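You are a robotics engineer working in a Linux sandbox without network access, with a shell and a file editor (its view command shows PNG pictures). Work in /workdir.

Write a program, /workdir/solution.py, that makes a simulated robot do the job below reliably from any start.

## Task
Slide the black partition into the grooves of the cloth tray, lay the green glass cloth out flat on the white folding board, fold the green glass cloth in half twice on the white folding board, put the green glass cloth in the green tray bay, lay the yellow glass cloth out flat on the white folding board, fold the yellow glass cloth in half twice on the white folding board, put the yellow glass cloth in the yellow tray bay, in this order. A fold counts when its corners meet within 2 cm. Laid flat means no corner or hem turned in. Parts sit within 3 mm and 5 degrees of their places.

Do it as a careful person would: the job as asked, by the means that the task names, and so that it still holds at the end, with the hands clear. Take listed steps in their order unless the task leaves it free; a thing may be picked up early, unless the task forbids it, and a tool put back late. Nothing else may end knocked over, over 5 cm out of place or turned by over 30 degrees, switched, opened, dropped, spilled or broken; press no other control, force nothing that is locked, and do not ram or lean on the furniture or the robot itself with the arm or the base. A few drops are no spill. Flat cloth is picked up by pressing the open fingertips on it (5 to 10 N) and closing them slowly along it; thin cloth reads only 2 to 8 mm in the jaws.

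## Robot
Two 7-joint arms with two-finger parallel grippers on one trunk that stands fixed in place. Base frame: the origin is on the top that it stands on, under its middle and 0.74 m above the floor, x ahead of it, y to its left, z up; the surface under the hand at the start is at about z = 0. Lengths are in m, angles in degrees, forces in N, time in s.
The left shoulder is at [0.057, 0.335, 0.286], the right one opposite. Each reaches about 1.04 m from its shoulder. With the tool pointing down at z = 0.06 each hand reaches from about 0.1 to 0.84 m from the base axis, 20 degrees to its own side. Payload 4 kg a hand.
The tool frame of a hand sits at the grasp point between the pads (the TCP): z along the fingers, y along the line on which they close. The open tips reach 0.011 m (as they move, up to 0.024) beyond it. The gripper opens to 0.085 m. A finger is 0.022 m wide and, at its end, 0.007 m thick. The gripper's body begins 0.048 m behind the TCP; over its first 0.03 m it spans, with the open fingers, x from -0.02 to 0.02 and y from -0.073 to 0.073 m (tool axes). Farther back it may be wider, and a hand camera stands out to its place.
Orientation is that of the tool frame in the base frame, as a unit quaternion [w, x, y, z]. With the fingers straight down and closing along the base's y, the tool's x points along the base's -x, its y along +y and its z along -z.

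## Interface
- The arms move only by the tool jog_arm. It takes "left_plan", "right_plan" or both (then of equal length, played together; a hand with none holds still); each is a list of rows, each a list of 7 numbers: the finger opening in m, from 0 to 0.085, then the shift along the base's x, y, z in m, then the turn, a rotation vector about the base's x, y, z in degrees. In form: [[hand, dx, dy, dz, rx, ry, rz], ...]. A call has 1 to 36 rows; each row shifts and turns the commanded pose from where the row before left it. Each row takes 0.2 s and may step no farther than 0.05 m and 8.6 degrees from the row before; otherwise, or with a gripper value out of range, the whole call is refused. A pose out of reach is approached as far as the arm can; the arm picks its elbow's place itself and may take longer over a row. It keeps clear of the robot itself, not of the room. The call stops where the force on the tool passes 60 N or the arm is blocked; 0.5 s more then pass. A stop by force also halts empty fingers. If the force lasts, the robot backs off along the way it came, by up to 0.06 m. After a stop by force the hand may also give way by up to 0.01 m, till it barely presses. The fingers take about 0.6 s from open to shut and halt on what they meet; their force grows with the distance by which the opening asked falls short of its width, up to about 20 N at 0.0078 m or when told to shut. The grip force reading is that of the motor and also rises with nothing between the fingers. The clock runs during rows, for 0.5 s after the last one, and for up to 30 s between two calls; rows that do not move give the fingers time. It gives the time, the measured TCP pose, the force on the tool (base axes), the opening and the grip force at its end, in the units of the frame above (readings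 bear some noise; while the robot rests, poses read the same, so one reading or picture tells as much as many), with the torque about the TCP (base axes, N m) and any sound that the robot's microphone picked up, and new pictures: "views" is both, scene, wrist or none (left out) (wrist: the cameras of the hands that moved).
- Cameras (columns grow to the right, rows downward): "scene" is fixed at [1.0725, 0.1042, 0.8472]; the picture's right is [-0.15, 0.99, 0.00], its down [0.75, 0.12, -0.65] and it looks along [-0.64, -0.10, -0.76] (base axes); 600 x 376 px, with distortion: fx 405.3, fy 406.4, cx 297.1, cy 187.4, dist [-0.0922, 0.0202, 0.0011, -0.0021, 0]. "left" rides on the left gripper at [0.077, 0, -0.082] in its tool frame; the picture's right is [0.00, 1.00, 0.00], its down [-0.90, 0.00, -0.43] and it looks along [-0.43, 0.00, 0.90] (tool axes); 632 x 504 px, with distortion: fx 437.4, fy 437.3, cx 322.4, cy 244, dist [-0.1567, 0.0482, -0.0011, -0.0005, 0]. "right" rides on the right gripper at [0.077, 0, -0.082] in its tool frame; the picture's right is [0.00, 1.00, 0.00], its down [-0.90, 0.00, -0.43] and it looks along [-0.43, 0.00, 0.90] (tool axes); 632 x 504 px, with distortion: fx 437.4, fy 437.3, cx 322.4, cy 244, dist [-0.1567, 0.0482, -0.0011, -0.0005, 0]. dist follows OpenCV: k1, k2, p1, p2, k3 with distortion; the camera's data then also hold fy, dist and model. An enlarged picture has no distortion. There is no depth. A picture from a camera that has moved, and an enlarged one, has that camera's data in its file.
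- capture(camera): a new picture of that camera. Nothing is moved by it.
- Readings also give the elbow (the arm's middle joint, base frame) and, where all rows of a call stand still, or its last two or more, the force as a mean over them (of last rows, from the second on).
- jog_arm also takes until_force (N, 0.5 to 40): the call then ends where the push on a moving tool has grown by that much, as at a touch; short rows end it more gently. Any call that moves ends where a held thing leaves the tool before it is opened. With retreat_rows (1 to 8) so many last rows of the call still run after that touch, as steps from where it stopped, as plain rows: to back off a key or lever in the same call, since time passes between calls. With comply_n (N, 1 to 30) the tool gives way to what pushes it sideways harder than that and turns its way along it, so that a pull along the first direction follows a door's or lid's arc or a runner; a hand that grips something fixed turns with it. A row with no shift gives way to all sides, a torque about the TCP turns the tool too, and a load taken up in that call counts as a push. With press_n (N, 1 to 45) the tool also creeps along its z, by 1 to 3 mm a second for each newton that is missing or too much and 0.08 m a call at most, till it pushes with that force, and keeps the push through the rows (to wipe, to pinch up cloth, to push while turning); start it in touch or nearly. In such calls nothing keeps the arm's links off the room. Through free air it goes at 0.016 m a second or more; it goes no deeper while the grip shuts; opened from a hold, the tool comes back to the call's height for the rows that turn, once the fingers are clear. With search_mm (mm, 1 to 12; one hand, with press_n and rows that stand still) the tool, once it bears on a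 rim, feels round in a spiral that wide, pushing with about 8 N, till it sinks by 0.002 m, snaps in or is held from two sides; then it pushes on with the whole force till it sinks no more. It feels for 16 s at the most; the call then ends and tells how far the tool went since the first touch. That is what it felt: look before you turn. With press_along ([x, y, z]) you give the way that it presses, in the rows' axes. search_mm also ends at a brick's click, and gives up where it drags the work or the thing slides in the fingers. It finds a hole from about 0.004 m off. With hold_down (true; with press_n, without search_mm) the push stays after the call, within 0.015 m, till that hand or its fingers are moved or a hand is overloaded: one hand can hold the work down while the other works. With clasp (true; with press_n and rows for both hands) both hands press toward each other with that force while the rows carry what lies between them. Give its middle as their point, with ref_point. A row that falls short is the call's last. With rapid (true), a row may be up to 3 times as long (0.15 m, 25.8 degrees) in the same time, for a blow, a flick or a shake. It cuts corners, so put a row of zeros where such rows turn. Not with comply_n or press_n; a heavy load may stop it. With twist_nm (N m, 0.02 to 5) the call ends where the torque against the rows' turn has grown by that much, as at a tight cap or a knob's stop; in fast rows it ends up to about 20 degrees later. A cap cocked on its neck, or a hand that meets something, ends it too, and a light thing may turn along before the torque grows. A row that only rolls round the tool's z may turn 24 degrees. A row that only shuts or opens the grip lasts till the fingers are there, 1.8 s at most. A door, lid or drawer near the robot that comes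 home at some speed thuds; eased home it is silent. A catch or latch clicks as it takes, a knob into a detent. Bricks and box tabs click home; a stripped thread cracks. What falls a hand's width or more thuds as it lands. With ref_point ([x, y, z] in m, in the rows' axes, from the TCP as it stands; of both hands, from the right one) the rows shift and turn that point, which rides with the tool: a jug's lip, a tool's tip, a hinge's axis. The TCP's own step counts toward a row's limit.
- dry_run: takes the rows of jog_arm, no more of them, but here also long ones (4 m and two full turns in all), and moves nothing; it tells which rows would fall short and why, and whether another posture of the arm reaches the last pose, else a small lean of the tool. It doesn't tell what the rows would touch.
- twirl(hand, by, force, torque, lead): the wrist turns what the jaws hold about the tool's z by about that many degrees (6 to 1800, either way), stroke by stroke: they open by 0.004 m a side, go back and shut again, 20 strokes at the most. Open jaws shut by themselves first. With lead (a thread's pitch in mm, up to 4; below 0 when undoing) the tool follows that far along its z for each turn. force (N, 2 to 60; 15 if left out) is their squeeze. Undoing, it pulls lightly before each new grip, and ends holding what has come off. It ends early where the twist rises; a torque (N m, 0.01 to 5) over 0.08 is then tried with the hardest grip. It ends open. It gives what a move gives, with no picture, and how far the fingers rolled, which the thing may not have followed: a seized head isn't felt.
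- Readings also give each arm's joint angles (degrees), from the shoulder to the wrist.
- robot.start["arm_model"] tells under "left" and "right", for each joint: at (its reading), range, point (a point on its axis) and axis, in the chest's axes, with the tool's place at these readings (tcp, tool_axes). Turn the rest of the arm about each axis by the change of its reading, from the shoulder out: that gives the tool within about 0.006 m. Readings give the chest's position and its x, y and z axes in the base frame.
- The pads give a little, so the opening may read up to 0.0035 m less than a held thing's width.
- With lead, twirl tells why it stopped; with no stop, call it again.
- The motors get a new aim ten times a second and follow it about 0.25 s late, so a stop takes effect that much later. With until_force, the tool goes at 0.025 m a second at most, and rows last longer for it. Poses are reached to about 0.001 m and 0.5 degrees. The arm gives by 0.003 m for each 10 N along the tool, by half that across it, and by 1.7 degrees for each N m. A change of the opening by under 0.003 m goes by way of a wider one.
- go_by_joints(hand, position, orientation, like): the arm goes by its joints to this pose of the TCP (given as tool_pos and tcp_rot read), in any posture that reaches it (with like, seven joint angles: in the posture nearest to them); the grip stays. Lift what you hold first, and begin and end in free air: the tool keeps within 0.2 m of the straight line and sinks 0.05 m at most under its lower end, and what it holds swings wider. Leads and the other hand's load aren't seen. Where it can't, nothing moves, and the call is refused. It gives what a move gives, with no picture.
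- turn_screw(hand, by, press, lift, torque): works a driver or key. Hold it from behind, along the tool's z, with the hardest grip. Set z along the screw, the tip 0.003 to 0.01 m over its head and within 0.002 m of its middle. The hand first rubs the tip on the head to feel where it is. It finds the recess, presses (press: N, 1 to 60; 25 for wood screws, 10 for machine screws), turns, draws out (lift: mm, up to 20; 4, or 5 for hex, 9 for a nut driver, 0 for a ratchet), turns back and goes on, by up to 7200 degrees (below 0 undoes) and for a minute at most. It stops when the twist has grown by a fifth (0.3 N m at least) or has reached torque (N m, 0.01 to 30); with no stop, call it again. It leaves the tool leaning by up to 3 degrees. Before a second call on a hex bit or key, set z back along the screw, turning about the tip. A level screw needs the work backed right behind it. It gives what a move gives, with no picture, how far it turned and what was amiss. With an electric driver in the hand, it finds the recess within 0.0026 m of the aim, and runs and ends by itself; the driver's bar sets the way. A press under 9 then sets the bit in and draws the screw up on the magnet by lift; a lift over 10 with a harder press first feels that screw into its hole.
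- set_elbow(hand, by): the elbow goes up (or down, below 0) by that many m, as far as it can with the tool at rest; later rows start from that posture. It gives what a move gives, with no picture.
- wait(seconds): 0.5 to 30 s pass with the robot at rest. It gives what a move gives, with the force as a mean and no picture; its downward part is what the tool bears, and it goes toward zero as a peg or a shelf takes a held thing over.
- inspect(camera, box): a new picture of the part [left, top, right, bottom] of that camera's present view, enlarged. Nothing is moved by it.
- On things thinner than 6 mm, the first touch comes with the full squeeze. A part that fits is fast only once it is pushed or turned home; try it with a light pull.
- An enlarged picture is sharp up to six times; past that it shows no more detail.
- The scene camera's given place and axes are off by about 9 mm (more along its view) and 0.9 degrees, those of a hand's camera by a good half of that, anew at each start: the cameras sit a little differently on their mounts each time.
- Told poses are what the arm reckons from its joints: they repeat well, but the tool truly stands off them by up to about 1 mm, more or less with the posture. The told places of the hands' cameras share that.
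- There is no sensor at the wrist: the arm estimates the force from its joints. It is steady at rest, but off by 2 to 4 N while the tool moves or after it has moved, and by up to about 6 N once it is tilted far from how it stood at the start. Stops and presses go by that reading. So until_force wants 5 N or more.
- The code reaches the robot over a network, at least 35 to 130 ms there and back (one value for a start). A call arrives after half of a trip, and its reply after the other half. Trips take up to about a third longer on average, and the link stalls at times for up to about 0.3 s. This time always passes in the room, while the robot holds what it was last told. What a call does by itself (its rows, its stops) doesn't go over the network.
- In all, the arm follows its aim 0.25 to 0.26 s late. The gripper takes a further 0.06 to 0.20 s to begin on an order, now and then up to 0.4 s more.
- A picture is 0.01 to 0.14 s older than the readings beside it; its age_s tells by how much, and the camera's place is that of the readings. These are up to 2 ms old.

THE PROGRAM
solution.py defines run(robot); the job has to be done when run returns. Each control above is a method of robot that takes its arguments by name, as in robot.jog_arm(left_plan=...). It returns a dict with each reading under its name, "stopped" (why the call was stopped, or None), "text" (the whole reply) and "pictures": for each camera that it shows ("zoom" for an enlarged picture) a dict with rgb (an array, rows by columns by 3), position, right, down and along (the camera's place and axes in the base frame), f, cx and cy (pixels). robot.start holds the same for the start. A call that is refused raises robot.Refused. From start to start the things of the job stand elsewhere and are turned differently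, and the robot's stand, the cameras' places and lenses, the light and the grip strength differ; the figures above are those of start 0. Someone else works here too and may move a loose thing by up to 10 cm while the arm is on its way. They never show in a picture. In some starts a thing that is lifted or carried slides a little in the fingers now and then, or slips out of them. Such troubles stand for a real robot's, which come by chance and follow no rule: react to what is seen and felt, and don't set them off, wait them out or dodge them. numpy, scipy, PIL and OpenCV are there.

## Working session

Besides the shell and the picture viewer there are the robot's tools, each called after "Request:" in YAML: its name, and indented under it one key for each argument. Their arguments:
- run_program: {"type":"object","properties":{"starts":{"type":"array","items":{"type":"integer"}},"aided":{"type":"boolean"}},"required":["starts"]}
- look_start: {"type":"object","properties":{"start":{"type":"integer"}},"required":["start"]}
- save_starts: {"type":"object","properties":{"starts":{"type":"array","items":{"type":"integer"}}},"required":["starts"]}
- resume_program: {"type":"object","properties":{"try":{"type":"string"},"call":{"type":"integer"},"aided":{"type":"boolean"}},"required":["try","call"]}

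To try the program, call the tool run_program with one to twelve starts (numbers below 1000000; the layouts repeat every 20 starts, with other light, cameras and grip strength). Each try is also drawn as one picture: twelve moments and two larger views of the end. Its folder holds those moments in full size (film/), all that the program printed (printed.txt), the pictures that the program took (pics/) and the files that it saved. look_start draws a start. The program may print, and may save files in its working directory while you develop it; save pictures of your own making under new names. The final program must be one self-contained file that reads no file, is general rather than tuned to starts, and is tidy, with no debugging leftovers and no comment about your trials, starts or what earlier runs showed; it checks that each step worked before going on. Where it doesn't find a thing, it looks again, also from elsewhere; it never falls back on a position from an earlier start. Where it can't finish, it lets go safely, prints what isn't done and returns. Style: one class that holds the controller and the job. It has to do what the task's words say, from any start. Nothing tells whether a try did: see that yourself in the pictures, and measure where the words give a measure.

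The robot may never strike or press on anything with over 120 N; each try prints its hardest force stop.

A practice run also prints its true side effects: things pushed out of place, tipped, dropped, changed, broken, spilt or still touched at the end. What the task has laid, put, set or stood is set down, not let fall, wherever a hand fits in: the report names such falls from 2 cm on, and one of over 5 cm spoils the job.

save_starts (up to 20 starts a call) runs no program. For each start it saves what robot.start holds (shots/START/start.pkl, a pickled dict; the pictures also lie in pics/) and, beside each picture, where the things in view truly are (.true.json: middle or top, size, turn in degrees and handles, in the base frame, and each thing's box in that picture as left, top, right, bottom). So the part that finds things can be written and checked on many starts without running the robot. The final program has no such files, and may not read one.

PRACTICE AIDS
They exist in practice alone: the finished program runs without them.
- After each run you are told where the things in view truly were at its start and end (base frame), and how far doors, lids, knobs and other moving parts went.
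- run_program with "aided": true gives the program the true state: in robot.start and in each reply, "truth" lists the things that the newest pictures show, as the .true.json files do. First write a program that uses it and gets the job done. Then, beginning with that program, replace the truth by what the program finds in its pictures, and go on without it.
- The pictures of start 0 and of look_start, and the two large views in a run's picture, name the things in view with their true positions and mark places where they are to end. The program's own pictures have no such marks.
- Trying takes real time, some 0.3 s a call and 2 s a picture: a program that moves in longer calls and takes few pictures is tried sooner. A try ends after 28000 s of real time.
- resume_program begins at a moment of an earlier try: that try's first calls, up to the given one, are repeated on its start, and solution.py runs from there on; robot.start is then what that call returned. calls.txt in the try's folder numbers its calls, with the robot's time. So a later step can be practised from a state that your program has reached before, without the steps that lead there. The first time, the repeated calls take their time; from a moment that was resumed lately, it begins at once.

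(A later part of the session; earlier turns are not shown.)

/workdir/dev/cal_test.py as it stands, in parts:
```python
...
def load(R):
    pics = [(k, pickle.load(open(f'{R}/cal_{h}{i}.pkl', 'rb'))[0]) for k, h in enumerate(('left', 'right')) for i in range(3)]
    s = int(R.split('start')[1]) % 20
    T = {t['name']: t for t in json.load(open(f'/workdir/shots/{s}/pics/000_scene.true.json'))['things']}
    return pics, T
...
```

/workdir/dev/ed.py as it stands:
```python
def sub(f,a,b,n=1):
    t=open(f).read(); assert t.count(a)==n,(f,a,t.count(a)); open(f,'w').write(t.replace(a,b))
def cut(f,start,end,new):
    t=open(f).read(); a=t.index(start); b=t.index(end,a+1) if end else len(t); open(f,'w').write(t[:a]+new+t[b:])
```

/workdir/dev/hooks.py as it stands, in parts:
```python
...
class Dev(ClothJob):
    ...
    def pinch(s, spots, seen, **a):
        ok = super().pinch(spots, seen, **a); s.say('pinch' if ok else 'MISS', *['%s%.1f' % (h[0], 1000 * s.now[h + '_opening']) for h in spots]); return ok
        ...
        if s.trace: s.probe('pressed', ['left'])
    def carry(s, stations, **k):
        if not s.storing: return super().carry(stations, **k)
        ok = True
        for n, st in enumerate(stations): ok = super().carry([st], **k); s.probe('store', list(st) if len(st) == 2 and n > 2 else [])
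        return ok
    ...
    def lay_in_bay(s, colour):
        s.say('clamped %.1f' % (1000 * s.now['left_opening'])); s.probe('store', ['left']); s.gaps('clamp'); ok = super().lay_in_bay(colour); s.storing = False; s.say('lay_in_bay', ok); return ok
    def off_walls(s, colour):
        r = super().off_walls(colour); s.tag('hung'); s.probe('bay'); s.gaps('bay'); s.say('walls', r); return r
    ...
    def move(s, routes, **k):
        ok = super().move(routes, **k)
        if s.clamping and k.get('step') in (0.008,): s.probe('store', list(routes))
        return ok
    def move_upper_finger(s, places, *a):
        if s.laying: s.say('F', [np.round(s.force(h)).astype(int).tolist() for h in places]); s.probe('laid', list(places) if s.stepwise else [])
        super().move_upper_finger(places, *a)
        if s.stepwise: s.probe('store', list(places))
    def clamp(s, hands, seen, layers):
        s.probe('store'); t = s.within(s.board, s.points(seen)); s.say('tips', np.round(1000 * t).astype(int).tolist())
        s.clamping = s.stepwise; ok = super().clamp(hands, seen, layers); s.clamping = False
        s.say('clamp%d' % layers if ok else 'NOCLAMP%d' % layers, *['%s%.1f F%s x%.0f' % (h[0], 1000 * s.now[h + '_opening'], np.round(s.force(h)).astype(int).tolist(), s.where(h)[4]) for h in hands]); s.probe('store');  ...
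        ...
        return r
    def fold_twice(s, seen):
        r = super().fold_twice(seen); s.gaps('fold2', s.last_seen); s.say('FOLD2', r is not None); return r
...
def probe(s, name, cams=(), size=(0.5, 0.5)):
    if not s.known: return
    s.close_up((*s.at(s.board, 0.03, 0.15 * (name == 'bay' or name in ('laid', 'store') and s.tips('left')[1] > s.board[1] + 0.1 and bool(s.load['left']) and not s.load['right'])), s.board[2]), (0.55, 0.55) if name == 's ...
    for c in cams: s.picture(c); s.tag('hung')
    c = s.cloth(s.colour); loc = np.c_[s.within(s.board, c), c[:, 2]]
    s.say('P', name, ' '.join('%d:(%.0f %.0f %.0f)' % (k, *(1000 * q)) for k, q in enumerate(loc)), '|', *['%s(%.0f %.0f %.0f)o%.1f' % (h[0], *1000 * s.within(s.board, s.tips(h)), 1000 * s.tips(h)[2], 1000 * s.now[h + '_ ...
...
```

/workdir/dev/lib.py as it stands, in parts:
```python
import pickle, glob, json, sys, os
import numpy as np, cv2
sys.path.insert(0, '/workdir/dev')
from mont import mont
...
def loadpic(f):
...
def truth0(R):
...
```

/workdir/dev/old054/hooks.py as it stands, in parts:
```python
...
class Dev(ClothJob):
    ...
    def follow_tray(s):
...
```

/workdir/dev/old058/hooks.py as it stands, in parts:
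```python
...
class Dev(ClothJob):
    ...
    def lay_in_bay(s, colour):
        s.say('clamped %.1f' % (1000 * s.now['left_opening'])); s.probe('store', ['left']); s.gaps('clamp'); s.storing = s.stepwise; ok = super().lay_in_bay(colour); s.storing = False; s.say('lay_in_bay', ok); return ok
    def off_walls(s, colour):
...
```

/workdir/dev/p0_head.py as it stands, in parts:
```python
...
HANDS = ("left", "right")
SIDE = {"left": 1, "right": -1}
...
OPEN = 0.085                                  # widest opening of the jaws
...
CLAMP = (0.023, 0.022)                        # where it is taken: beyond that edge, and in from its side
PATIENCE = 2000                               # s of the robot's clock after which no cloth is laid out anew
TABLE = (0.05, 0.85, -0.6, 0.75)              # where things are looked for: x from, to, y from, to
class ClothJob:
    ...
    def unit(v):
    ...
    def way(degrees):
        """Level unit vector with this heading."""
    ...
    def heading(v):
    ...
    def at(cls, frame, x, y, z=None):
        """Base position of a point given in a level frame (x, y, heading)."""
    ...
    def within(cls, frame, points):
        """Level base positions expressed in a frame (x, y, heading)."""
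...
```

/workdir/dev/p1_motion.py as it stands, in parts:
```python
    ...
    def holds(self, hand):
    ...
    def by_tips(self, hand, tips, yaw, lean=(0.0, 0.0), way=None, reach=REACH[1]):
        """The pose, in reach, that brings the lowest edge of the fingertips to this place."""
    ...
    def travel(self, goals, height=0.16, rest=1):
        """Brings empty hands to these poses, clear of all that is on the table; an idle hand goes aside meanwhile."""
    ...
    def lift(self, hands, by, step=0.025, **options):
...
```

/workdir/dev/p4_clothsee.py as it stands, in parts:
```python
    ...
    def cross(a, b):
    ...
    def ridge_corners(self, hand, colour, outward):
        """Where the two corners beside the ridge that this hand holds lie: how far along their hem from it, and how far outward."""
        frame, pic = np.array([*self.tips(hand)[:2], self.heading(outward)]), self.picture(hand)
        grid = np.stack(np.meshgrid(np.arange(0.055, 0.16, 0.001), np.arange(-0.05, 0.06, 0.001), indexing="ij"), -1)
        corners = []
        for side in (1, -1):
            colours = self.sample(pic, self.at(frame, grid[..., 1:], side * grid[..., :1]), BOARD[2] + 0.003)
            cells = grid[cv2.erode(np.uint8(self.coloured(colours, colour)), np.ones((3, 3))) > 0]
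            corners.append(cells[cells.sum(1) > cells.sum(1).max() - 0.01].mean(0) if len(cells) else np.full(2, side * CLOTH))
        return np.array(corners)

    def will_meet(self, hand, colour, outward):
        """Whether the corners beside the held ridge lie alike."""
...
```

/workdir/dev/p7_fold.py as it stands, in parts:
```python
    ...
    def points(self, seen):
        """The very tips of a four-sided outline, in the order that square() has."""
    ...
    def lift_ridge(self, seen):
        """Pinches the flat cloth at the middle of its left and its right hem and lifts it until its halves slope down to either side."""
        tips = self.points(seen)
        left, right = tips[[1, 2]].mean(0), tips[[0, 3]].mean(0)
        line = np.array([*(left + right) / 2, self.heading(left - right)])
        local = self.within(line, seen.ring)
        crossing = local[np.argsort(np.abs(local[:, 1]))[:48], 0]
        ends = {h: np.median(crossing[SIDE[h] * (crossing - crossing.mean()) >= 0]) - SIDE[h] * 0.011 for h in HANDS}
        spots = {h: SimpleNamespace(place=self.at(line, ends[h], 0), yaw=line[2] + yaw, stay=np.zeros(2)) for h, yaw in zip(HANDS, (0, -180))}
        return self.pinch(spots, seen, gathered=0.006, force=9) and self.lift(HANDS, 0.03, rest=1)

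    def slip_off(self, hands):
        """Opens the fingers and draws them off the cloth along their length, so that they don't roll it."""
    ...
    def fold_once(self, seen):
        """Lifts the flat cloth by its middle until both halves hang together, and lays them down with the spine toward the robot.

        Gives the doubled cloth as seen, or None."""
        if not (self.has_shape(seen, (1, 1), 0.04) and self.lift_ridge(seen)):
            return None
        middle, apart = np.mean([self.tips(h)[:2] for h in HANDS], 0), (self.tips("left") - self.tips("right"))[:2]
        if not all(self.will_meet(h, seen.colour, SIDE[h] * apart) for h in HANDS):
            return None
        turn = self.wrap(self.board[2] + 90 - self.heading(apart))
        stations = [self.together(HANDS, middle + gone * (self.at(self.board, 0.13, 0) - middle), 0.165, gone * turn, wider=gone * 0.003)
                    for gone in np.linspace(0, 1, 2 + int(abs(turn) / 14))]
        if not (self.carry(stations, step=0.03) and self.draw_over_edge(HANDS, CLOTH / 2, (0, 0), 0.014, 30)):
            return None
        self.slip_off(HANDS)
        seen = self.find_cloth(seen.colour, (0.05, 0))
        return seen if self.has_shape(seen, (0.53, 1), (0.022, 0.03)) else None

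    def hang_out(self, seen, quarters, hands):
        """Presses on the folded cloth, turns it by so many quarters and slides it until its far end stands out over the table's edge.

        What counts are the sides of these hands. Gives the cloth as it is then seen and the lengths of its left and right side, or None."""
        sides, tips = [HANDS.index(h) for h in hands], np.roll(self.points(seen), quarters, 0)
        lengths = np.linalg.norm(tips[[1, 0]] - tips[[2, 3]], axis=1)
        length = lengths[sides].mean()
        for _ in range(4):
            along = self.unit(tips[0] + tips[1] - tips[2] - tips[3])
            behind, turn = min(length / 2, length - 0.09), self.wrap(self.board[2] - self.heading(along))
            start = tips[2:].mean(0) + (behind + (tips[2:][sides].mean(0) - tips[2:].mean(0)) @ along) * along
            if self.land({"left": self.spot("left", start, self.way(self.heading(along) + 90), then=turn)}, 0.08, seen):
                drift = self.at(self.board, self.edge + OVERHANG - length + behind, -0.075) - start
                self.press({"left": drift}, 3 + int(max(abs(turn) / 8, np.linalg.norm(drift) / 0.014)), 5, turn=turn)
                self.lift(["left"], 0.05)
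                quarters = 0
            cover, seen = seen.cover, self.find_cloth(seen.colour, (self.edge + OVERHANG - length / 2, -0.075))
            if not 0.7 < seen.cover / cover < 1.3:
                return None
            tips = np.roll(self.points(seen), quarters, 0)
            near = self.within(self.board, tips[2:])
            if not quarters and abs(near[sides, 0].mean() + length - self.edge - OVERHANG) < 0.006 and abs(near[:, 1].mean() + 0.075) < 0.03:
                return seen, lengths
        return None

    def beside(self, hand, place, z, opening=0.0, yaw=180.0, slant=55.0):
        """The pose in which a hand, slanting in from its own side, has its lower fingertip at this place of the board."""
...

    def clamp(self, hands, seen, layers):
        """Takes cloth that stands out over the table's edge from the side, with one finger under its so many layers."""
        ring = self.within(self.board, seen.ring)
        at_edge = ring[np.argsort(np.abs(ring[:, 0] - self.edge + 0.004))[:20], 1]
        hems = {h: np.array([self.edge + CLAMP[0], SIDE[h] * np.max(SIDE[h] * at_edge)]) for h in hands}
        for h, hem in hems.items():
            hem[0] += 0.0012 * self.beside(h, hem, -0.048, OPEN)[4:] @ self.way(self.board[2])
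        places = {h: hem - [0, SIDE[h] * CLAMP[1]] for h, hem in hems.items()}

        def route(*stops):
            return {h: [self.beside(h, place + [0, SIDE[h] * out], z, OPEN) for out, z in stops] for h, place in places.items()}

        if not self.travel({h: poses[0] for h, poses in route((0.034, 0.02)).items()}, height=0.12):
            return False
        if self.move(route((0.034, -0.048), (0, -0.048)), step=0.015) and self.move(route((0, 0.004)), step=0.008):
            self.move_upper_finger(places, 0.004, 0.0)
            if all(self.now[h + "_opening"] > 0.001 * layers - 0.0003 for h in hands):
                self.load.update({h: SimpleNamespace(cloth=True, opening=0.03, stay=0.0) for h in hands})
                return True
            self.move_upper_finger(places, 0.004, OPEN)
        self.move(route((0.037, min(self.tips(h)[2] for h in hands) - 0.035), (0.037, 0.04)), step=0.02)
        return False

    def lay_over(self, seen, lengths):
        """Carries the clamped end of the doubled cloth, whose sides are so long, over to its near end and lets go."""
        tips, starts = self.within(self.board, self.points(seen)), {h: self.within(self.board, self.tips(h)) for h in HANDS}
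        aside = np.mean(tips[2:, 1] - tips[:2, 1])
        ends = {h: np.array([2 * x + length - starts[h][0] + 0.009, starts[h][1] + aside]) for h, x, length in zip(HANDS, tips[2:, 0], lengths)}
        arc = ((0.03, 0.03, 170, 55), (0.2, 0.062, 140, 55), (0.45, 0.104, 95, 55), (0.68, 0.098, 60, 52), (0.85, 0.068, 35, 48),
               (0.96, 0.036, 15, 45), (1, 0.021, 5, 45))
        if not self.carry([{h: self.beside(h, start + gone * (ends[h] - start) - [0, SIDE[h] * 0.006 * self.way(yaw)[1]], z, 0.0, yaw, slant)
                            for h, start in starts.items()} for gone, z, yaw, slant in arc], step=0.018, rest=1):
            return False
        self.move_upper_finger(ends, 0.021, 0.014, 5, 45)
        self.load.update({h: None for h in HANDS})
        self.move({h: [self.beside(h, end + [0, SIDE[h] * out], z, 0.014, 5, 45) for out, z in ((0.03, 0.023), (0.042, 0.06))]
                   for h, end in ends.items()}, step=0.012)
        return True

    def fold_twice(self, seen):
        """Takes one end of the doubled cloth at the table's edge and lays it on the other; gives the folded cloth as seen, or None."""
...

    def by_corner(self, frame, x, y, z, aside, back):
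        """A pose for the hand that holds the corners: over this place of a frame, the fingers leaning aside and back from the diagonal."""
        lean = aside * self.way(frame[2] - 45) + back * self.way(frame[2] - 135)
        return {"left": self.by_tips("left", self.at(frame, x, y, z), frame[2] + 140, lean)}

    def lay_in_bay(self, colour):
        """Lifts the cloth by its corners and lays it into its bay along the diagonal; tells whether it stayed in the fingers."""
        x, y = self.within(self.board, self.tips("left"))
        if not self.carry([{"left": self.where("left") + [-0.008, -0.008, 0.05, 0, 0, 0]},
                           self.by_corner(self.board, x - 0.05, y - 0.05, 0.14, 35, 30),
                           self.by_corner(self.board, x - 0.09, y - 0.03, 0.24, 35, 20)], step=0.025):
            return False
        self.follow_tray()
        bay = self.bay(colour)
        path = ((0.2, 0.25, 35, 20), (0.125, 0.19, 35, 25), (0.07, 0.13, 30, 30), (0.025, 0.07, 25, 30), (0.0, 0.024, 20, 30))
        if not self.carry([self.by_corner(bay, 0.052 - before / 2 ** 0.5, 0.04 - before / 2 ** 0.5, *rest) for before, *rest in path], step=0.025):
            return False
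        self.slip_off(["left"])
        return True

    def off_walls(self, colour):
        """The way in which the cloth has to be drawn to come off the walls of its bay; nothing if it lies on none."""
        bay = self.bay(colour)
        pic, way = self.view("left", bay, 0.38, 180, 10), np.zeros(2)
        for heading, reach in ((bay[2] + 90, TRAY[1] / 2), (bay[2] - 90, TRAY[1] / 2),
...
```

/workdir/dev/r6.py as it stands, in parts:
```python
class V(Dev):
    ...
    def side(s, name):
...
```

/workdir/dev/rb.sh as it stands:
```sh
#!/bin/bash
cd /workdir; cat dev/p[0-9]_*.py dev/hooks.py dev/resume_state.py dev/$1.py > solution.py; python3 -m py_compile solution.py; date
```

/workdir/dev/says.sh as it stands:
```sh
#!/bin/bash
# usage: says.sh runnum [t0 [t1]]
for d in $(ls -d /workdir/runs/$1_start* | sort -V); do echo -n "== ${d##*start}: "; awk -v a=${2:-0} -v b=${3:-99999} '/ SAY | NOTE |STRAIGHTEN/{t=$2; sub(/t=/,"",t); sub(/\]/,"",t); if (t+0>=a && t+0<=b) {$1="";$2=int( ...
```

View /workdir/pics/m.png

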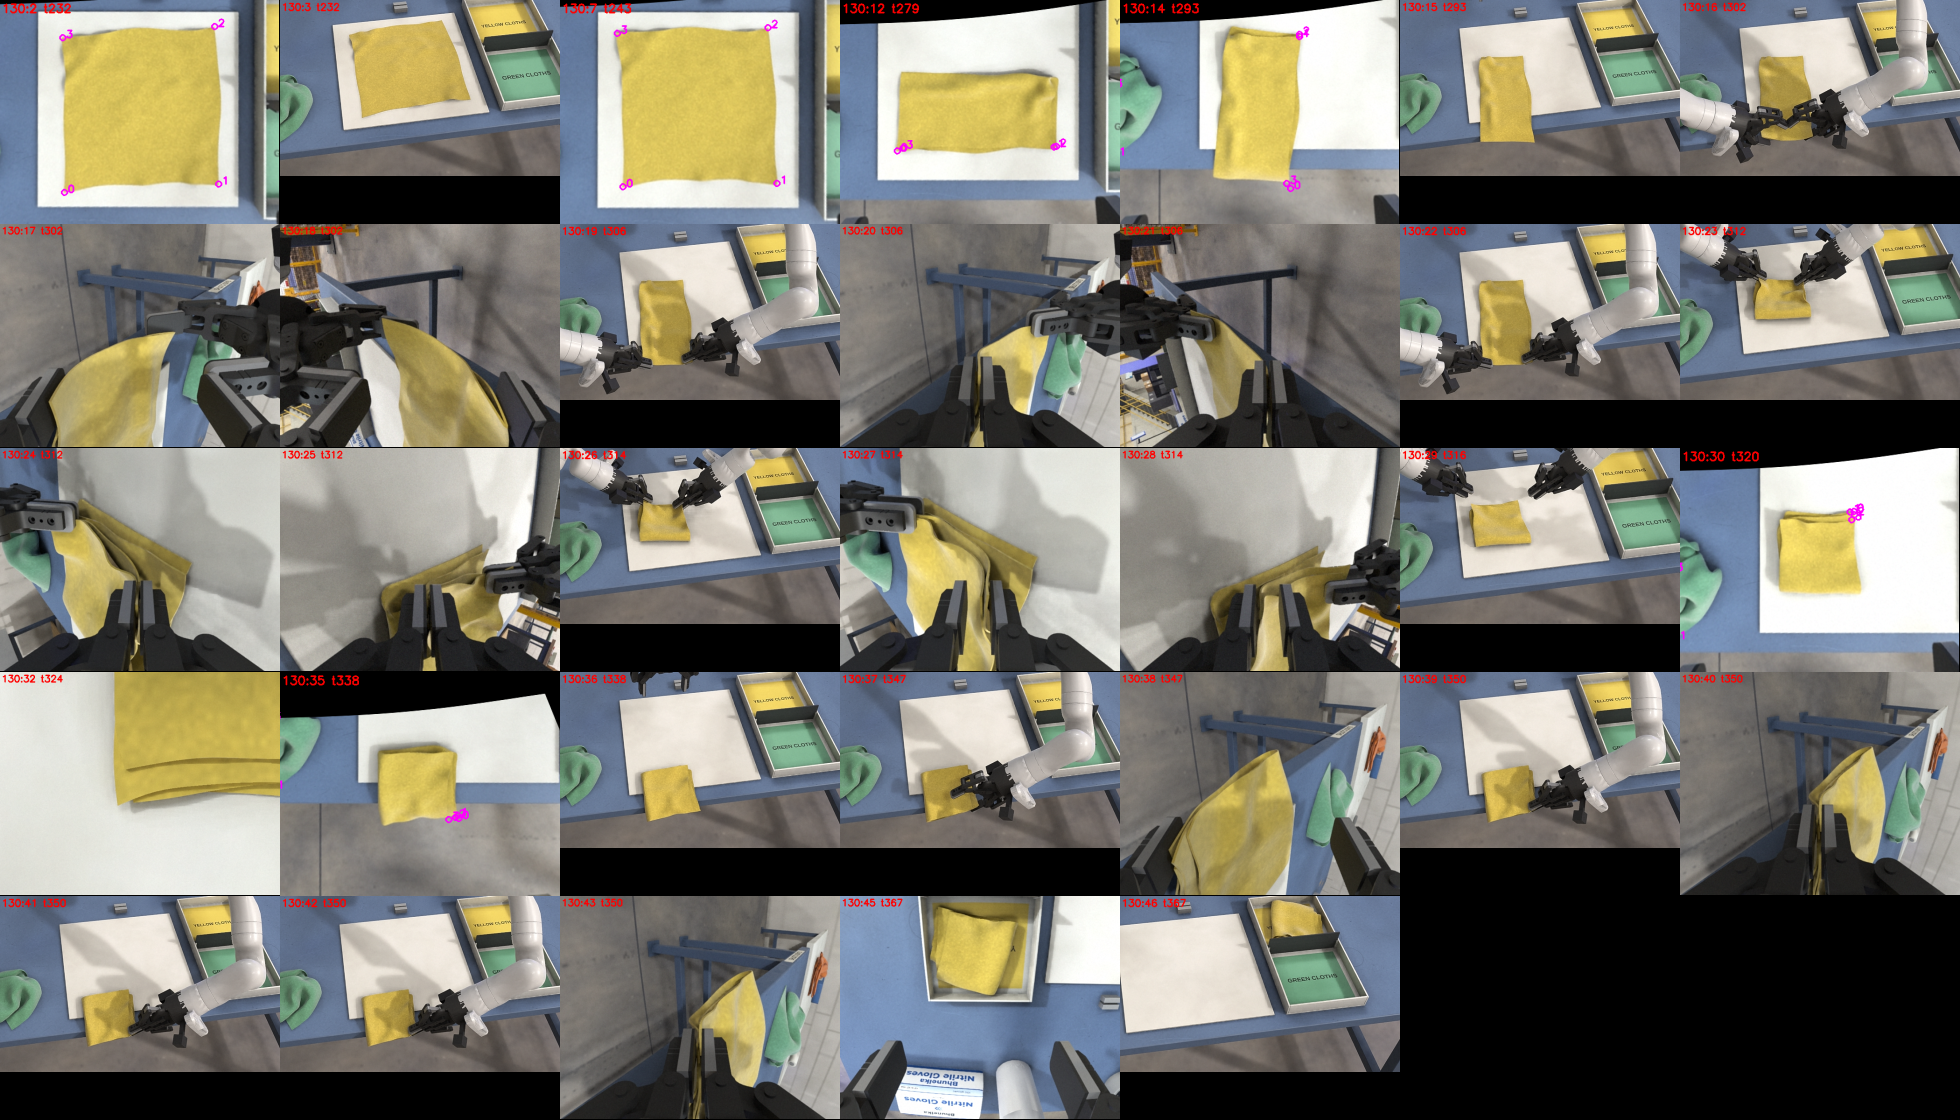

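View /workdir/pics/m2.png

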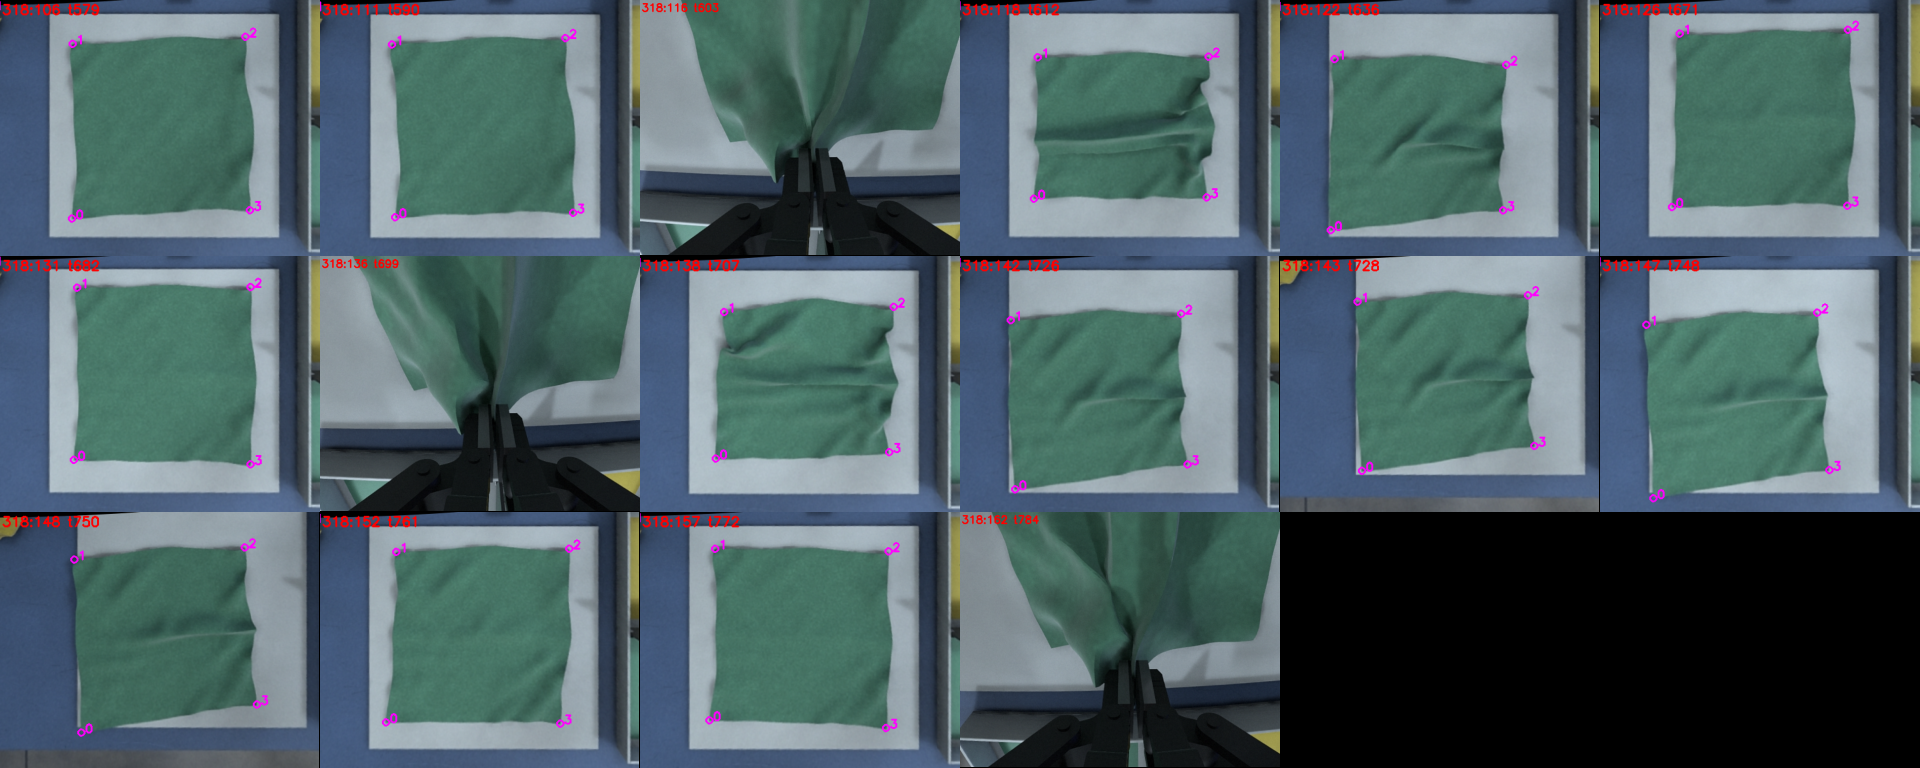

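```bash
cd /workdir/dev; cat > /tmp/x.py <<'EOF'
from ed import *
cut('p7_fold.py', '    def clamp(', '    def fold_twice(', '''    def clamp(self, hands, seen, layers):
        """Takes cloth that stands out over the table's edge from the side, with one finger under its so many layers."""
        def route(hand, *stops):
            return [self.beside(hand, places[hand] + [0, SIDE[hand] * out], z, OPEN) for out, z in stops]

        ring, depth = self.within(self.board, seen.ring), 0.016 + 0.0035 * layers
        hems = ring[np.argsort(np.abs(ring[:, 0] - self.edge + 0.004))[:20], 1]
        places = {h: np.array([self.edge + 0.023, SIDE[h] * (np.max(SIDE[h] * hems) - depth)]) for h in hands}
        for h in hands:
            places[h][0] += 0.0012 * route(h, (0, -0.048))[0][4:] @ self.way(self.board[2])
        clear, held = depth + 0.012, []
        if not self.travel({h: route(h, (clear, 0.02))[0] for h in hands}, height=0.12):
            return False
        for h in hands:
            if self.move({h: route(h, (clear, -0.048), (0, -0.048))}, step=0.015) and self.move({h: route(h, (0, 0.004))}, step=0.008):
                self.move_upper_finger({h: places[h]}, 0.004, 0.0)
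            held.append(h)
            if not (self.holds(h) and self.now[h + "_opening"] > 0.001 * layers - 0.0003):
                for hand in held[::-1]:
                    z = 0.004 if self.grip[hand] == 0 else -0.048
                    self.move_upper_finger({hand: places[hand]}, z, OPEN)
                    self.move({hand: route(hand, (clear, z), (clear, 0.04))}, step=0.02)
                return False
        self.load.update({h: SimpleNamespace(cloth=True, opening=0.03, stay=0.0) for h in hands})
        return True

    def lay_over(self, seen, lengths):
        """Carries the clamped end of the doubled cloth, whose sides are so long, over to its near end and lets go."""
        tips, starts, ends = self.within(self.board, self.points(seen)), {h: self.within(self.board, self.tips(h)) for h in HANDS}, {}
        along = self.unit(tips[0] + tips[1] - tips[2] - tips[3])
        for h, start in starts.items():
            share = self.cross(along, start - tips[2]) / self.cross(along, tips[3] - tips[2])
            near, length = tips[2] + share * (tips[3] - tips[2]), lengths @ (1 - share, share)
            ends[h] = start + (length - 2 * (start - near) @ along + CREEP) * along
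        arc = ((0.03, 0.03, 170, 55), (0.2, 0.062, 140, 55), (0.45, 0.104, 95, 55), (0.68, 0.098, 60, 52), (0.85, 0.068, 35, 48),
               (0.96, 0.036, 15, 45), (1, 0.023, 5, 45))
        if not self.carry([{h: self.beside(h, start + gone * (ends[h] - start) - [0, SIDE[h] * 0.006 * self.way(yaw)[1]], z, 0.0, yaw, slant)
                            for h, start in starts.items()} for gone, z, yaw, slant in arc], step=0.018, rest=1):
            self.slip_off(HANDS)
            return False
        self.move_upper_finger(ends, 0.023, 0.014, 5, 45)
        self.load.update({h: None for h in HANDS})
        self.move({h: [self.beside(h, end + [0, SIDE[h] * out], z, 0.014, 5, 45) for out, z in ((0.008, 0.028), (0.032, 0.034), (0.042, 0.06))]
                   for h, end in ends.items()}, step=0.012)
        return True

''')
cut('p7_fold.py', '    def by_corner(', '    def off_walls(', '''    def lay_in_bay(self, colour):
        """Lifts the cloth by its corners and draws it into its bay along the diagonal; tells whether it stayed in the fingers."""
        def station(frame, place, z, yaw, slant):
            return {"left": self.by_tips("left", self.at(frame, *place, z), frame[2] + yaw, slant * self.way(frame[2] - 90))}

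        start = self.within(self.board, self.tips("left"))
        if not self.carry([station(self.board, start - back, *rest) for back, *rest in
                           ((0.01, 0.05, 175, 52), (0.05, 0.14, 155, 45), (0.08, 0.22, 145, 38))], step=0.025):
            return False
        self.follow_tray()
        bay, end = self.bay(colour), np.array([0.054, 0.036])
        path = ((0.16, 0.23, 145, 38), (0.1, 0.16, 145, 36), (0.055, 0.09, 150, 35), (0.028, 0.045, 158, 35), (0.014, 0.025, 162, 35),
                (0.0, 0.022, 165, 35))
        if not self.carry([station(bay, end - before, *rest) for before, *rest in path], step=0.022):
            return False
        self.slip_off(["left"])
        return True

''')
sub('p7_fold.py', 'self.way(self.heading(along) + 90), then=turn)', 'self.way(self.heading(along) + 90 * (length < 0.2)), then=turn)')
sub('p7_fold.py', '''        return self.pinch(spots, seen, gathered=0.006, force=9) and self.lift(HANDS, 0.03, rest=1)
''', '''        return self.pinch(spots, seen, gathered=0.006, force=9) and any(
            self.lift(HANDS, 0.03, rest=1) and all(self.will_meet(h, seen.colour, SIDE[h] * (left - right)) for h in HANDS) for _ in range(2))
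''')
sub('p7_fold.py', '''and lifts it until its halves slope down to either side."""''', '''and lifts it until its halves slope down to either side.

        Tells whether its corners are going to meet; a second lift pulls out a loop that may have formed beside the fingers."""''')
sub('p7_fold.py', '''        if not all(self.will_meet(h, seen.colour, SIDE[h] * apart) for h in HANDS):
            return None
''', '')
sub('p4_clothsee.py', 'np.arange(0.055, 0.16, 0.001)', 'np.arange(0.05, 0.16, 0.001)')
cut('p0_head.py', 'CLAMP = ', 'PATIENCE', 'CREEP = 0.013                                 # how far a folded-over end creeps on as it is let go\n')
s = open('hooks.py').read()
s = s.replace("ok = super().lay_in_bay", "s.storing = s.stepwise; ok = super().lay_in_bay")
s = s.replace("    def carry(s, stations, **k):", "    def slip_off(s, hands): s.probe('laid', hands if s.stepwise else []); return super().slip_off(hands)\n    def carry(s, stations, **k):")
open('hooks.py', 'w').write(s)
EOF
PYTHONPATH=. python3 /tmp/x.py; ./rb.sh r13; cat pinches.py; cat tags2.py; ./says.sh 054 | grep "== 312\|== 315" | cut -c1-4500
```

```text
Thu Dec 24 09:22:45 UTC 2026
from lib import *
import re, ast
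rows = []
def parse(l):
    out = {}
    for m in re.finditer(r"\('(l|r)', (\[[^\]]*\]), 'F', (\[[^\]]*\]), 'o', ([\d.\-e]+)", l):
        out[m.group(1)] = (np.array(ast.literal_eval(m.group(2))), np.array(ast.literal_eval(m.group(3))), float(m.group(4)))
    return out
for R in sorted(glob.glob('/workdir/runs/%s_start*' % sys.argv[1])):
    L = [l for l in open(R + '/log.txt')]
    board = None
    for k, l in enumerate(L):
        if '] pinch ' not in l: continue
        js = [j for j in range(k) if '  jog' in L[j]][-5:]
        if 'press_n' not in L[js[1]] or any(set(parse(L[j])) != set(parse(L[js[1]])) for j in js) or '  jog' not in L[k-1]: continue
        hov = [int(x.split()[-1]) for x in L[max(0, k - 16):k] if 'TAG hover' in x]
        if board is None: board = loadpic(R + '/p%03d.pkl' % hov[-1])['board']
        nxt = next((parse(x) for x in L[k:k + 4] if '  jog' in x), {})
        for n, (h, (pose, F, o)) in enumerate(parse(L[js[1]]).items()):
            d = parse(L[js[0]])[h]
            loc = ClothJob.within(board, pose[:2]); edge = (np.abs(loc) - np.array(BOARD[:2]) / 2).max()
            rows.append(dict(run=R.split('/')[-1], t=float(l.split('t=')[1].split(']')[0]), h=h, pose=pose, F=F, gathered=o, o1=parse(L[js[3]])[h][2], o=parse(L[js[4]])[h][2], edge=edge, lean=np.hypot(*pose[4:]), z0=d[0][2],
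                             pic=hov[-len(parse(L[js[1]])) + n], after=nxt.get(h, (0, 0, -1))[2], w=d[2]))
pickle.dump(rows, open('/tmp/pinches.pkl', 'wb'))
o = np.array([r['o'] for r in rows]); print(len(rows), np.histogram(o, [-1, 0.0001, 0.001, 0.002, 0.003, 0.005, 0.008, 1])[0])
for r in rows:
    if r['o'] < 0.0015: print(r['run'][4:], int(r['t']), r['h'], r['pose'][:4].round(3), 'lean %.0f edge %.3f' % (r['lean'], r['edge']), 'F', r['F'], r['o1'], r['o'], r['after'], r['pic'])
for h in 'lr':
    for name, sel in (('edge', lambda r: abs(r['edge']) < 0.025), ('board', lambda r: r['edge'] <= -0.025), ('table', lambda r: r['edge'] >= 0.025)):
        a = [r['o'] for r in rows if r['h'] == h and sel(r)]; print(h, name, len(a), sum(x < 0.001 for x in a))
"""usage: tags2.py cols width tags t0 t1 runs...   top views for 'look' with true corners (size = height), raw pictures for the rest"""
from lib import *
J = job(); ims = []
cols, w, tags, t0, t1 = int(sys.argv[1]), int(sys.argv[2]), sys.argv[3].split(','), float(sys.argv[4]), float(sys.argv[5])
for R in sys.argv[6:]:
    R = '/workdir/runs/' + R
    for l in open(R + '/log.txt'):
        if ' TAG ' not in l: continue
        name, n = l.split()[-2:]
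        t = float(l.split('t=')[1].split(']')[0])
        if name not in tags or not t0 <= t <= t1: continue
        p = loadpic(R + '/p%03d.pkl' % int(n))
        if name.startswith('look'):
            J.board, J.tray = p['board'], p['tray']
            c = p['board'][:2] if p['camera'] == 'scene' else p['position'][:2] + J.way(p['poses'][p['camera']][3]) * p['position'][2] * 0.33
            box = (c[0] - 0.2, c[0] + 0.2, c[1] - 0.25, c[1] + 0.25); im = bgr(J.top_view(p, box, 0.005, 0.001)[0])
            px = lambda q: (int((q[1] - box[2]) * 1000), int((q[0] - box[0]) * 1000))
            for t in p['truth'] or []:
                for k, q in enumerate(t.get('own_corners', [])):
                    cv2.circle(im, px(q), 5, (255, 0, 255), 2); cv2.putText(im, str(k), (px(q)[0] + 6, px(q)[1]), 0, 0.6, (255, 0, 255), 2)
        else:
            im = bgr(p['rgb'])
        cv2.putText(im, '%s:%s t%.0f' % (R.split('start')[1], n, p['clock']), (3, 22), 0, 0.7, (0, 0, 255), 2); ims.append(im)
mont(ims, '/workdir/pics/m.png', cols, w)
== 312:  47 calib True board [1.1 0.2] tray [0.8 0.3] edge 0.213 overseen True; 62 plate [0.3206 0.1296 0.0538] standing 0.84 [0.32, 0.13, 0.03]; 88 slid True 0.0029; 95 partition True [0.521, 0.416, 0.034]; 98 g 0.34/0.36; 113 pinch r2.9; 125 tail d320 m0.99 a86 [117 162]; 125 join [ 92 -98]; 136 pinch l2.5; 157 STRAIGHTEN set l; 159 apex? [(249, np.float64(0.6)), (225, np.float64(0.3)), (274, np.float64(0.2))]; 159 join [ 8 67]; 169 pinch l2.1; 169 lay -1; 187 g 0.57/0.62; 202 MISS l0.4 r3.2; 211 g 0.65/0.69; 228 MISS l0.0 r2.9; 237 g 0.70/0.74; 254 pinch l2.5 r2.5; 254 lay 1; 257 NOTE ['stopped in row 15 (left hand): the held thing left the tool']; 268 STRAIGHTEN go_ r; 273 g 0.29/0.31; 287 pinch r4.0; 301 tail d221 m0.93 a85 [90 54]; 311 STRAIGHTEN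 set r; 320 pinch l2.1; 333 join [ -4 -56]; 349 pinch r2.1; 349 lay -1; 371 g 0.89/0.89 [235 275 274 274] [2 6 0 4] [1. 0.5 0.9 0.7] in [-3, 12, -4, -3]; 371 drag 1.0; 383 g 0.87/0.89 [239 269 267 269] [3 4 1 3] [1. 0.5 0.8 0.5] in [-3, 8, -5, -4]; 383 drag -1; 395 g 0.88/0.91 [231 277 278 273] [4 2 4 4] [0.9 0.6 0.9 0.6] in [-2, 12, -4, -3]; 412 NOTE ['stopped in row 2 (right hand): the held thing left the tool']; 412 MISS l2.9 r0.4; 423 g 0.87/0.88 [225 265 264 269] [4 1 3 2] [0.9 1. 0.8 0.4] in [-2, 14, -3, -2]; 439 MISS l3.2 r0.0; 450 g 0.86/0.88 [229 253 263 269] [5 3 3 4] [0.8 0.7 0.8 0. ] in [-3, 10, -4, -3]; 463 pinch l2.1 r2.1; 463 lay 1; 480 g 0.79/0.79; 493 MISS l2.9 r0.0; 501 g 0.85/0.87 [259 264 268 198] [1 1 1 1] [0.7 0.9 0.9 0.5] in [24, -2, -4, 8]; 514 MISS l1.1 r2.1; 523 g 0.88/0.9 [267 272 278 209] [ 2 2 5 10] [0.6 0.9 0.4 0. ] in [24, -3, -4, 12]; 539 MISS l4.0 r0.0; 547 g 0.87/0.88 [261 273 273 209] [1 0 3 8] [0.3 0.9 1. 0.1] in [17, -2, -5, 11]; 563 MISS l3.2 r0.0; 572 g 0.86/0.88 [260 258 271 208] [2 1 1 7] [0.2 0.8 0.9 0.1] in [16, -2, -3, 12]; 582 pinch l2.9 r2.1; 582 lay 1; 599 g 0.83/0.85 [275 266 244 190] [5 0 1 4] [0. 0.9 0.8 0. ] in [20, -3, -4, 15]; 611 pinch l2.9 r3.6; 611 lay 1; 629 g 0.82/0.83 [273 270 275 177] [ 0 0 2 19] [0.4 0.9 0.8 0. ] in [29, -3, -4, 11]; 639 MISS r0.0; 648 g 0.87/0.89 [261 273 276 215] [ 1 0 6 21] [0.4 0.8 0.8 0. ] in [13, -3, -4, 14]; 660 MISS l2.5 r0.0; 668 g 0.87/0.9 [256 274 248 221] [1 1 2 7] [0.5 0.9 0.7 0. ] in [10, -3, -3, 15]; 679 MISS l2.1 r0.0; 679 NOTE ['stopped in row 1 (right hand): the held thing left the tool']; 687 g 0.85/0.86 [234 230 269 206] [1 1 1 7] [0.4 0. 0.8 0.1] in [12, -3, -3, 9]; 697 pinch r2.5; 710 tail d283 m0.57 a74 [ 57 186]; 710 join [ 74 -117]; 721 pinch l2.5; 739 STRAIGHTEN set l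; 741 apex? [(282, np.float64(0.8)), (70, np.float64(0.4)), (215, np.float64(0.3))]; 741 join [128 68]; 756 pinch l3.6; 756 lay -1; 773 g 0.45/0.49; 789 MISS r1.5; 799 g 0.42/0.46; 810 MISS r1.1; 819 g 0.44/0.47; 829 pinch l2.5; 840 tail d346 m0.58 a80 [111 45]; 840 join [136 13]; 852 pinch r2.5; 870 STRAIGHTEN set r; 873 apex? [(346, np.float64(1.0))]; 882 g 0.64/0.66; 894 pinch r2.5; 904 tail d274 m0.99 a86 [108 75]; 904 join [ 77 -89]; 915 pinch l2.5; 931 apex? [(194, np.float64(0.6)), (272, np.float64(0.3)), (106, np.float64(0.1))]; 931 join [78 36]; 941 pinch l2.5; 941 lay -1; 960 g 0.39/0.42; 972 pinch l2.1; 985 tail d227 m0.63 a96 [45 45]; 1001 pinch r2.5; 1014 tail d320 m0.47 a74 [105 84]; 1014 join [101 -9]; 1029 pinch l3.2; 1044 apex? [(198, np.float64(0.7)), (289, np.float64(0.6)), (240, np.float64(0.5)), (285, np.float64(0.3)), (71, np.float64(0.2))]; 1044 join [31 -6]; 1060 pinch l2.5; 1060 lay -1; 1073 CAP;
== 315:  47 calib True board [0.5 0.2] tray [0.5 0. ] edge 0.214 overseen True; 61 plate [ 0.3203 0.1299 -0.02 ] standing 0.82 [0.32, 0.13, 0.03]; 86 slid True 0.0029; 93 partition True [0.52, 0.415, 0.034]; 96 STRAIGHTEN set l; 99 g 0.34/0.35; 109 pinch r2.5; 121 tail d211 m0.49 a75 [ 36 117]; 138 pinch l2.5; 151 join [16 60]; 166 pinch r2.9; 166 lay -1; 188 STRAIGHTEN set r; 191 g 0.30/0.35; 205 pinch r2.9; 216 tail d201 m0.38 a75 [30 33]; 236 pinch l5.8; 249 tail d201 m0.61 a81 [63 42]; 260 STRAIGHTEN go_ l; 273 pinch r3.6; 286 tail d249 m0.92 a82 [ 69 132]; 294 STRAIGHTEN go_ r; 300 g 0.37/0.4; 314 pinch r4.7; 327 tail d230 m0.64 a80 [87 33]; 337 STRAIGHTEN set r; 348 pinch l2.5; 361 tail d330 m0.51 a75 [ 69 129]; 361 NOJOIN [107 -19]; 381 pinch l2.9; 393 tail d335 m0.71 a76 [144 90]; 393 join [114 5]; 405 pinch r2.5; 422 STRAIGHTEN set r; 425 apex?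 [(293, np.float64(0.6)), (253, np.float64(0.5)), (13, np.float64(0.1))]; 425 join [115 -90]; 435 pinch r2.9; 435 lay -1; 452 g 0.46/0.5; 457 STRAIGHTEN set l; 466 MISS r1.1; 475 STRAIGHTEN set r; 478 g 0.47/0.5; 489 pinch r2.5; 501 tail d241 m0.27 a110 [57 93]; 523 pinch l3.2; 537 tail d225 m0.52 a79 [ 24 117]; 547 STRAIGHTEN go_ l; 565 pinch r2.5; 577 tail d239 m0.58 a94 [24 51]; 585 STRAIGHTEN go_ r; 590 g 0.36/0.4; 601 pinch r2.5; 613 tail d262 m0.55 a88 [18 33]; 622 STRAIGHTEN go_ r; 638 pinch l3.2; 651 tail d279 m0.88 a84 [51 66]; 661 STRAIGHTEN set l; 674 pinch r4.3; 688 join [ -7 -10]; 703 MISS l1.4; 712 STRAIGHTEN set r; 718 g 0.46/0.48; 729 pinch r2.9; 740 tail d230 m0.03 a61 [ 21 108]; 757 pinch l8.6; 770 tail d300 m0.53 a80 [ 24 156]; 770 join [ 60 -39]; 781 pinch r2.5; 798 apex? [(166, np.float64(1.0)), (193, np.float64(0.6)), (231, np.float64(0.4))]; 798 join [13 49]; 802 NOTE ['right : row 9 (row 9: the arm would meet the other arm; short by 0.049 m and 1.0 degrees)']; 803 NOTE ['right : row 1 (row 1: the arm would meet the other arm; short by 0.027 m and 1.0 degrees)']; 803 STRAIGHTEN set r; 803 STRAIGHTEN go_ r; 812 NOTE ['right : row 9 (row 9: the arm would meet the other arm; short by 0.047 m and 1.0 degrees)']; 813 NOTE ['right : row 1 (row 1: the arm would meet the other arm; short by 0.025 m and 1.0 degrees)']; 813 MISS r51.8; 824 g 0.44/0.44; 835 pinch l7.9; 847 tail d282 m0.90 a82 [84 75]; 869 pinch r3.2; 882 NOJOIN [ -6 -157]; 882 tail d296 m0.27 a100 [21 24]; 890 STRAIGHTEN go_ r; 906 pinch l4.3; 918 tail d263 m0.03 a60 [147 57]; 929 g 0.43/0.46; 945 pinch l2.9; 957 tail d192 m0.16 a112 [33 27]; 967 STRAIGHTEN go_ l; 983 pinch r2.9; 995 tail d280 m0.33 a70 [45 30]; 1003 CAP;
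```

Request:
resume_program:
  try: "038_start130"
  call: 137
  aided: true

```text
start 130: the program ran to its end; ended at 385 s after 120 calls; force stops 0; side effects: none; picture: runs/061_start130/film.png
truly, at the start (base frame, m): partition middle [0.27, 0.13, 0.03], turned 90.0 degrees; green glass cloth middle [0.563, -0.243, 0.016], its own corners [[0.557, -0.265, 0.001], [0.67, -0.226, 0.001], [0.556, -0.242, 0.003], [0.548, -0.232, 0.003]], 35% lying open; white folding board top [0.485, 0.105, 0.005], turned 90.0 degrees; green tray bay top [0.564, 0.415, 0.004], turned 90.0 degrees; yellow glass cloth middle [0.297, -0.211, 0.014], its own corners [[0.212, -0.188, 0.003], [0.322, -0.142, 0.001], [0.221, -0.256, 0.001], [0.202, -0.173, 0.001]], 30% lying open; yellow tray bay top [0.376, 0.415, 0.004], turned 90.0 degrees; cloth tray middle [0.47, 0.415, 0.018], turned 90.0 degrees
truly, at the end (base frame, m): partition middle [0.47, 0.416, 0.034], turned 90.0 degrees; green glass cloth middle [0.563, -0.243, 0.016], its own corners [[0.557, -0.265, 0.001], [0.67, -0.226, 0.001], [0.556, -0.242, 0.003], [0.548, -0.232, 0.003]], 35% lying open; white folding board top [0.485, 0.105, 0.005], turned 90.0 degrees; green tray bay top [0.564, 0.415, 0.004], turned 90.0 degrees; yellow glass cloth middle [0.365, 0.429, 0.01], its own corners [[0.445, 0.486, 0.008], [0.435, 0.491, 0.008], [0.437, 0.491, 0.005], [0.436, 0.468, 0.01]], 28% lying open; yellow tray bay top [0.376, 0.415, 0.004], turned 90.0 degrees; cloth tray middle [0.47, 0.415, 0.018], turned 90.0 degrees; box of nitrile gloves middle [0.02, 0.52, 0.033], turned 85.0 degrees
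```

```bash
cd /workdir/dev; ./says.sh 061 | tr ';' '\n' | cut -c1-200 | head -80; python3 tags2.py 7 280 look,hung,zoomfold2 285 9999 061_start130
```

```text
== 130:  231 y 0.99/1.0 [271 276 271 275] [2 1 1 2] [0.7 1. 1. 1. ] in [-4, -5, -4, -1]
 231 P flat 0:(149 -132 6) 1:(134 144 7) 2:(-148 137 6) 3:(-128 -135 6) |
 231 diag -15.5
 243 y 0.96/1.0 [273 274 271 275] [1 3 0 5] [0.6 0.9 1. 1. ] in [-4, -4, -3, -1]
 259 pinch l2.7 r2.4
 261 mis l [-5.8 1. ] span 180
 261 mis r [4.9 5.5] span 191
 268 P laid 0:(123 -144 8) 1:(117 135 11) 2:(119 138 8) 3:(117 -136 6) | l(0 127 15)o2.7 r(1 -128 15)o2.4
 274 STRAIGHTEN go_ r
 279 y 0.49/0.52
 279 FOLD1 True
 279 fold1 [141 282] [[5, -8, 2], [-2, -3, 4]]
 296 y 0.45/0.52
 296 P store 0:(242 -7 -14) 1:(-32 -12 11) 2:(-34 -9 8) 3:(236 -15 -14) |
 296 tips [[220, -145], [224, -14], [-34, -10], [-41, -134]]
 305 P store 0:(246 -14 27) 1:(-32 -12 11) 2:(-34 -9 8) 3:(240 -20 20) | l(236 -63 39)o85.2 r(237 -133 54)o85.2
 308 P store 0:(249 -15 22) 1:(-31 -11 12) 2:(-34 -9 8) 3:(241 -23 15) | l(237 -39 5)o2.4 r(237 -133 54)o85.2
 313 P store 0:(249 -15 22) 1:(-31 -11 12) 2:(-34 -9 8) 3:(241 -24 15) | l(237 -39 5)o2.4 r(237 -99 39)o85.2
 316 P store 0:(249 -15 22) 1:(-30 -12 12) 2:(-33 -10 8) 3:(241 -24 15) | l(237 -39 5)o2.4 r(236 -123 4)o2.4
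 316 clamp2 l2.4 F[2, 0, 2] x0 r2.4 F[-4, 0, 1] x0
 316 P store 0:(249 -15 22) 1:(-30 -12 12) 2:(-33 -10 8) 3:(241 -24 15) | l(237 -39 5)o2.4 r(236 -123 4)o2.4
 316 lengths [281. 280.]
 323 F [[2, 0, -1], [-2, 2, 3]]
 323 P laid 0:(-23 -12 43) 1:(-31 -12 12) 2:(-33 -9 8) 3:(-20 -20 36) | l(-14 -32 23)o2.7 r(-23 -115 23)o2.4
 324 P store 0:(-20 -14 48) 1:(-31 -12 12) 2:(-33 -9 8) 3:(-18 -22 41) | l(-13 -37 28)o13.6 r(-23 -110 29)o14.5
 327 P released 0:(-30 1 11) 1:(-31 -11 10) 2:(-33 -9 6) 3:(-21 -10 12) | l(-14 6 66)o13.6 r(-23 -153 66)o14.5
 330 y 0.26/0.27
 330 fold2 [145 146] max 14 [[-4, -2, -4], [-2, -4, 0], [-1, 8, 1], [8, -3, 2]]
 330 FOLD2 True
 349 y 0.24/0.27
 349 P store 0:(240 -5 -10) 1:(231 -5 -3) 2:(231 -3 -8) 3:(234 -20 0) |
 349 tips [[254, -140], [230, -7], [111, -3], [113, -143]]
 358 P store 0:(241 -13 33) 1:(229 -12 28) 2:(230 -10 27) 3:(234 -25 24) | l(236 -60 40)o84.8
 361 P store 0:(245 -11 23) 1:(232 -11 22) 2:(232 -11 21) 3:(237 -23 16) | l(235 -36 5)o4.1
 361 clamp4 l4.1 F[3, -1, 0] x-0
 361 P store 0:(245 -11 23) 1:(231 -11 22) 2:(232 -11 21) 3:(237 -23 15) | l(235 -36 5)o4.1
 361 clamped 4.1
 361 P store 0:(245 -11 23) 1:(231 -11 22) 2:(232 -11 21) 3:(237 -23 15) | l(235 -36 5)o4.1
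 361 clamp max 16 [[1, -9, -5], [-4, 3, 1], [-5, 3, 2], [9, 3, 3]]
 363 P store 0:(234 -22 69) 1:(221 -21 68) 2:(222 -21 66) 3:(227 -33 61) | l(225 -46 49)o3.6
 364 P store 0:(194 -67 168) 1:(183 -63 164) 2:(184 -64 163) 3:(187 -75 156) | l(186 -86 143)o3.6
 366 P store 0:(161 -102 251) 1:(152 -96 247) 2:(154 -97 246) 3:(155 -108 238) | l(155 -118 224)o3.6
 372 P store 0:(-209 204 260) 1:(-218 210 256) 2:(-216 210 255) 3:(-215 198 247) |
 373 P store 0:(-149 260 191) 1:(-158 267 187) 2:(-157 266 186) 3:(-155 255 178) | l(-155 246 163)o3.6
 375 P store 0:(-104 305 121) 1:(-114 311 117) 2:(-113 311 117) 3:(-110 300 108) | l(-111 291 93)o3.6
 377 P store 0:(-76 334 74) 1:(-87 339 72) 2:(-85 338 71) 3:(-82 328 62) | l(-83 319 48)o3.6
 378 P store 0:(-62 348 54) 1:(-73 352 52) 2:(-72 352 51) 3:(-68 341 42) | l(-69 333 27)o3.6
 379 P store 0:(-48 361 50) 1:(-59 365 48) 2:(-58 365 47) 3:(-54 355 38) | l(-56 345 23)o3.6
 379 P laid 0:(-48 361 50) 1:(-59 365 48) 2:(-58 365 47) 3:(-55 355 38) | l(-56 345 23)o3.6
 382 lay_in_bay True
 384 P bay 0:(-40 382 8) 1:(-50 387 8) 2:(-48 387 5) 3:(-49 364 10) |
 384 bay max 24 [[-1, 7, -3], [7, 2, 0], [-3, 7, 0], [-2, -16, 2]]
 384 walls [0. 0.]
 384 store True
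 384 END
```

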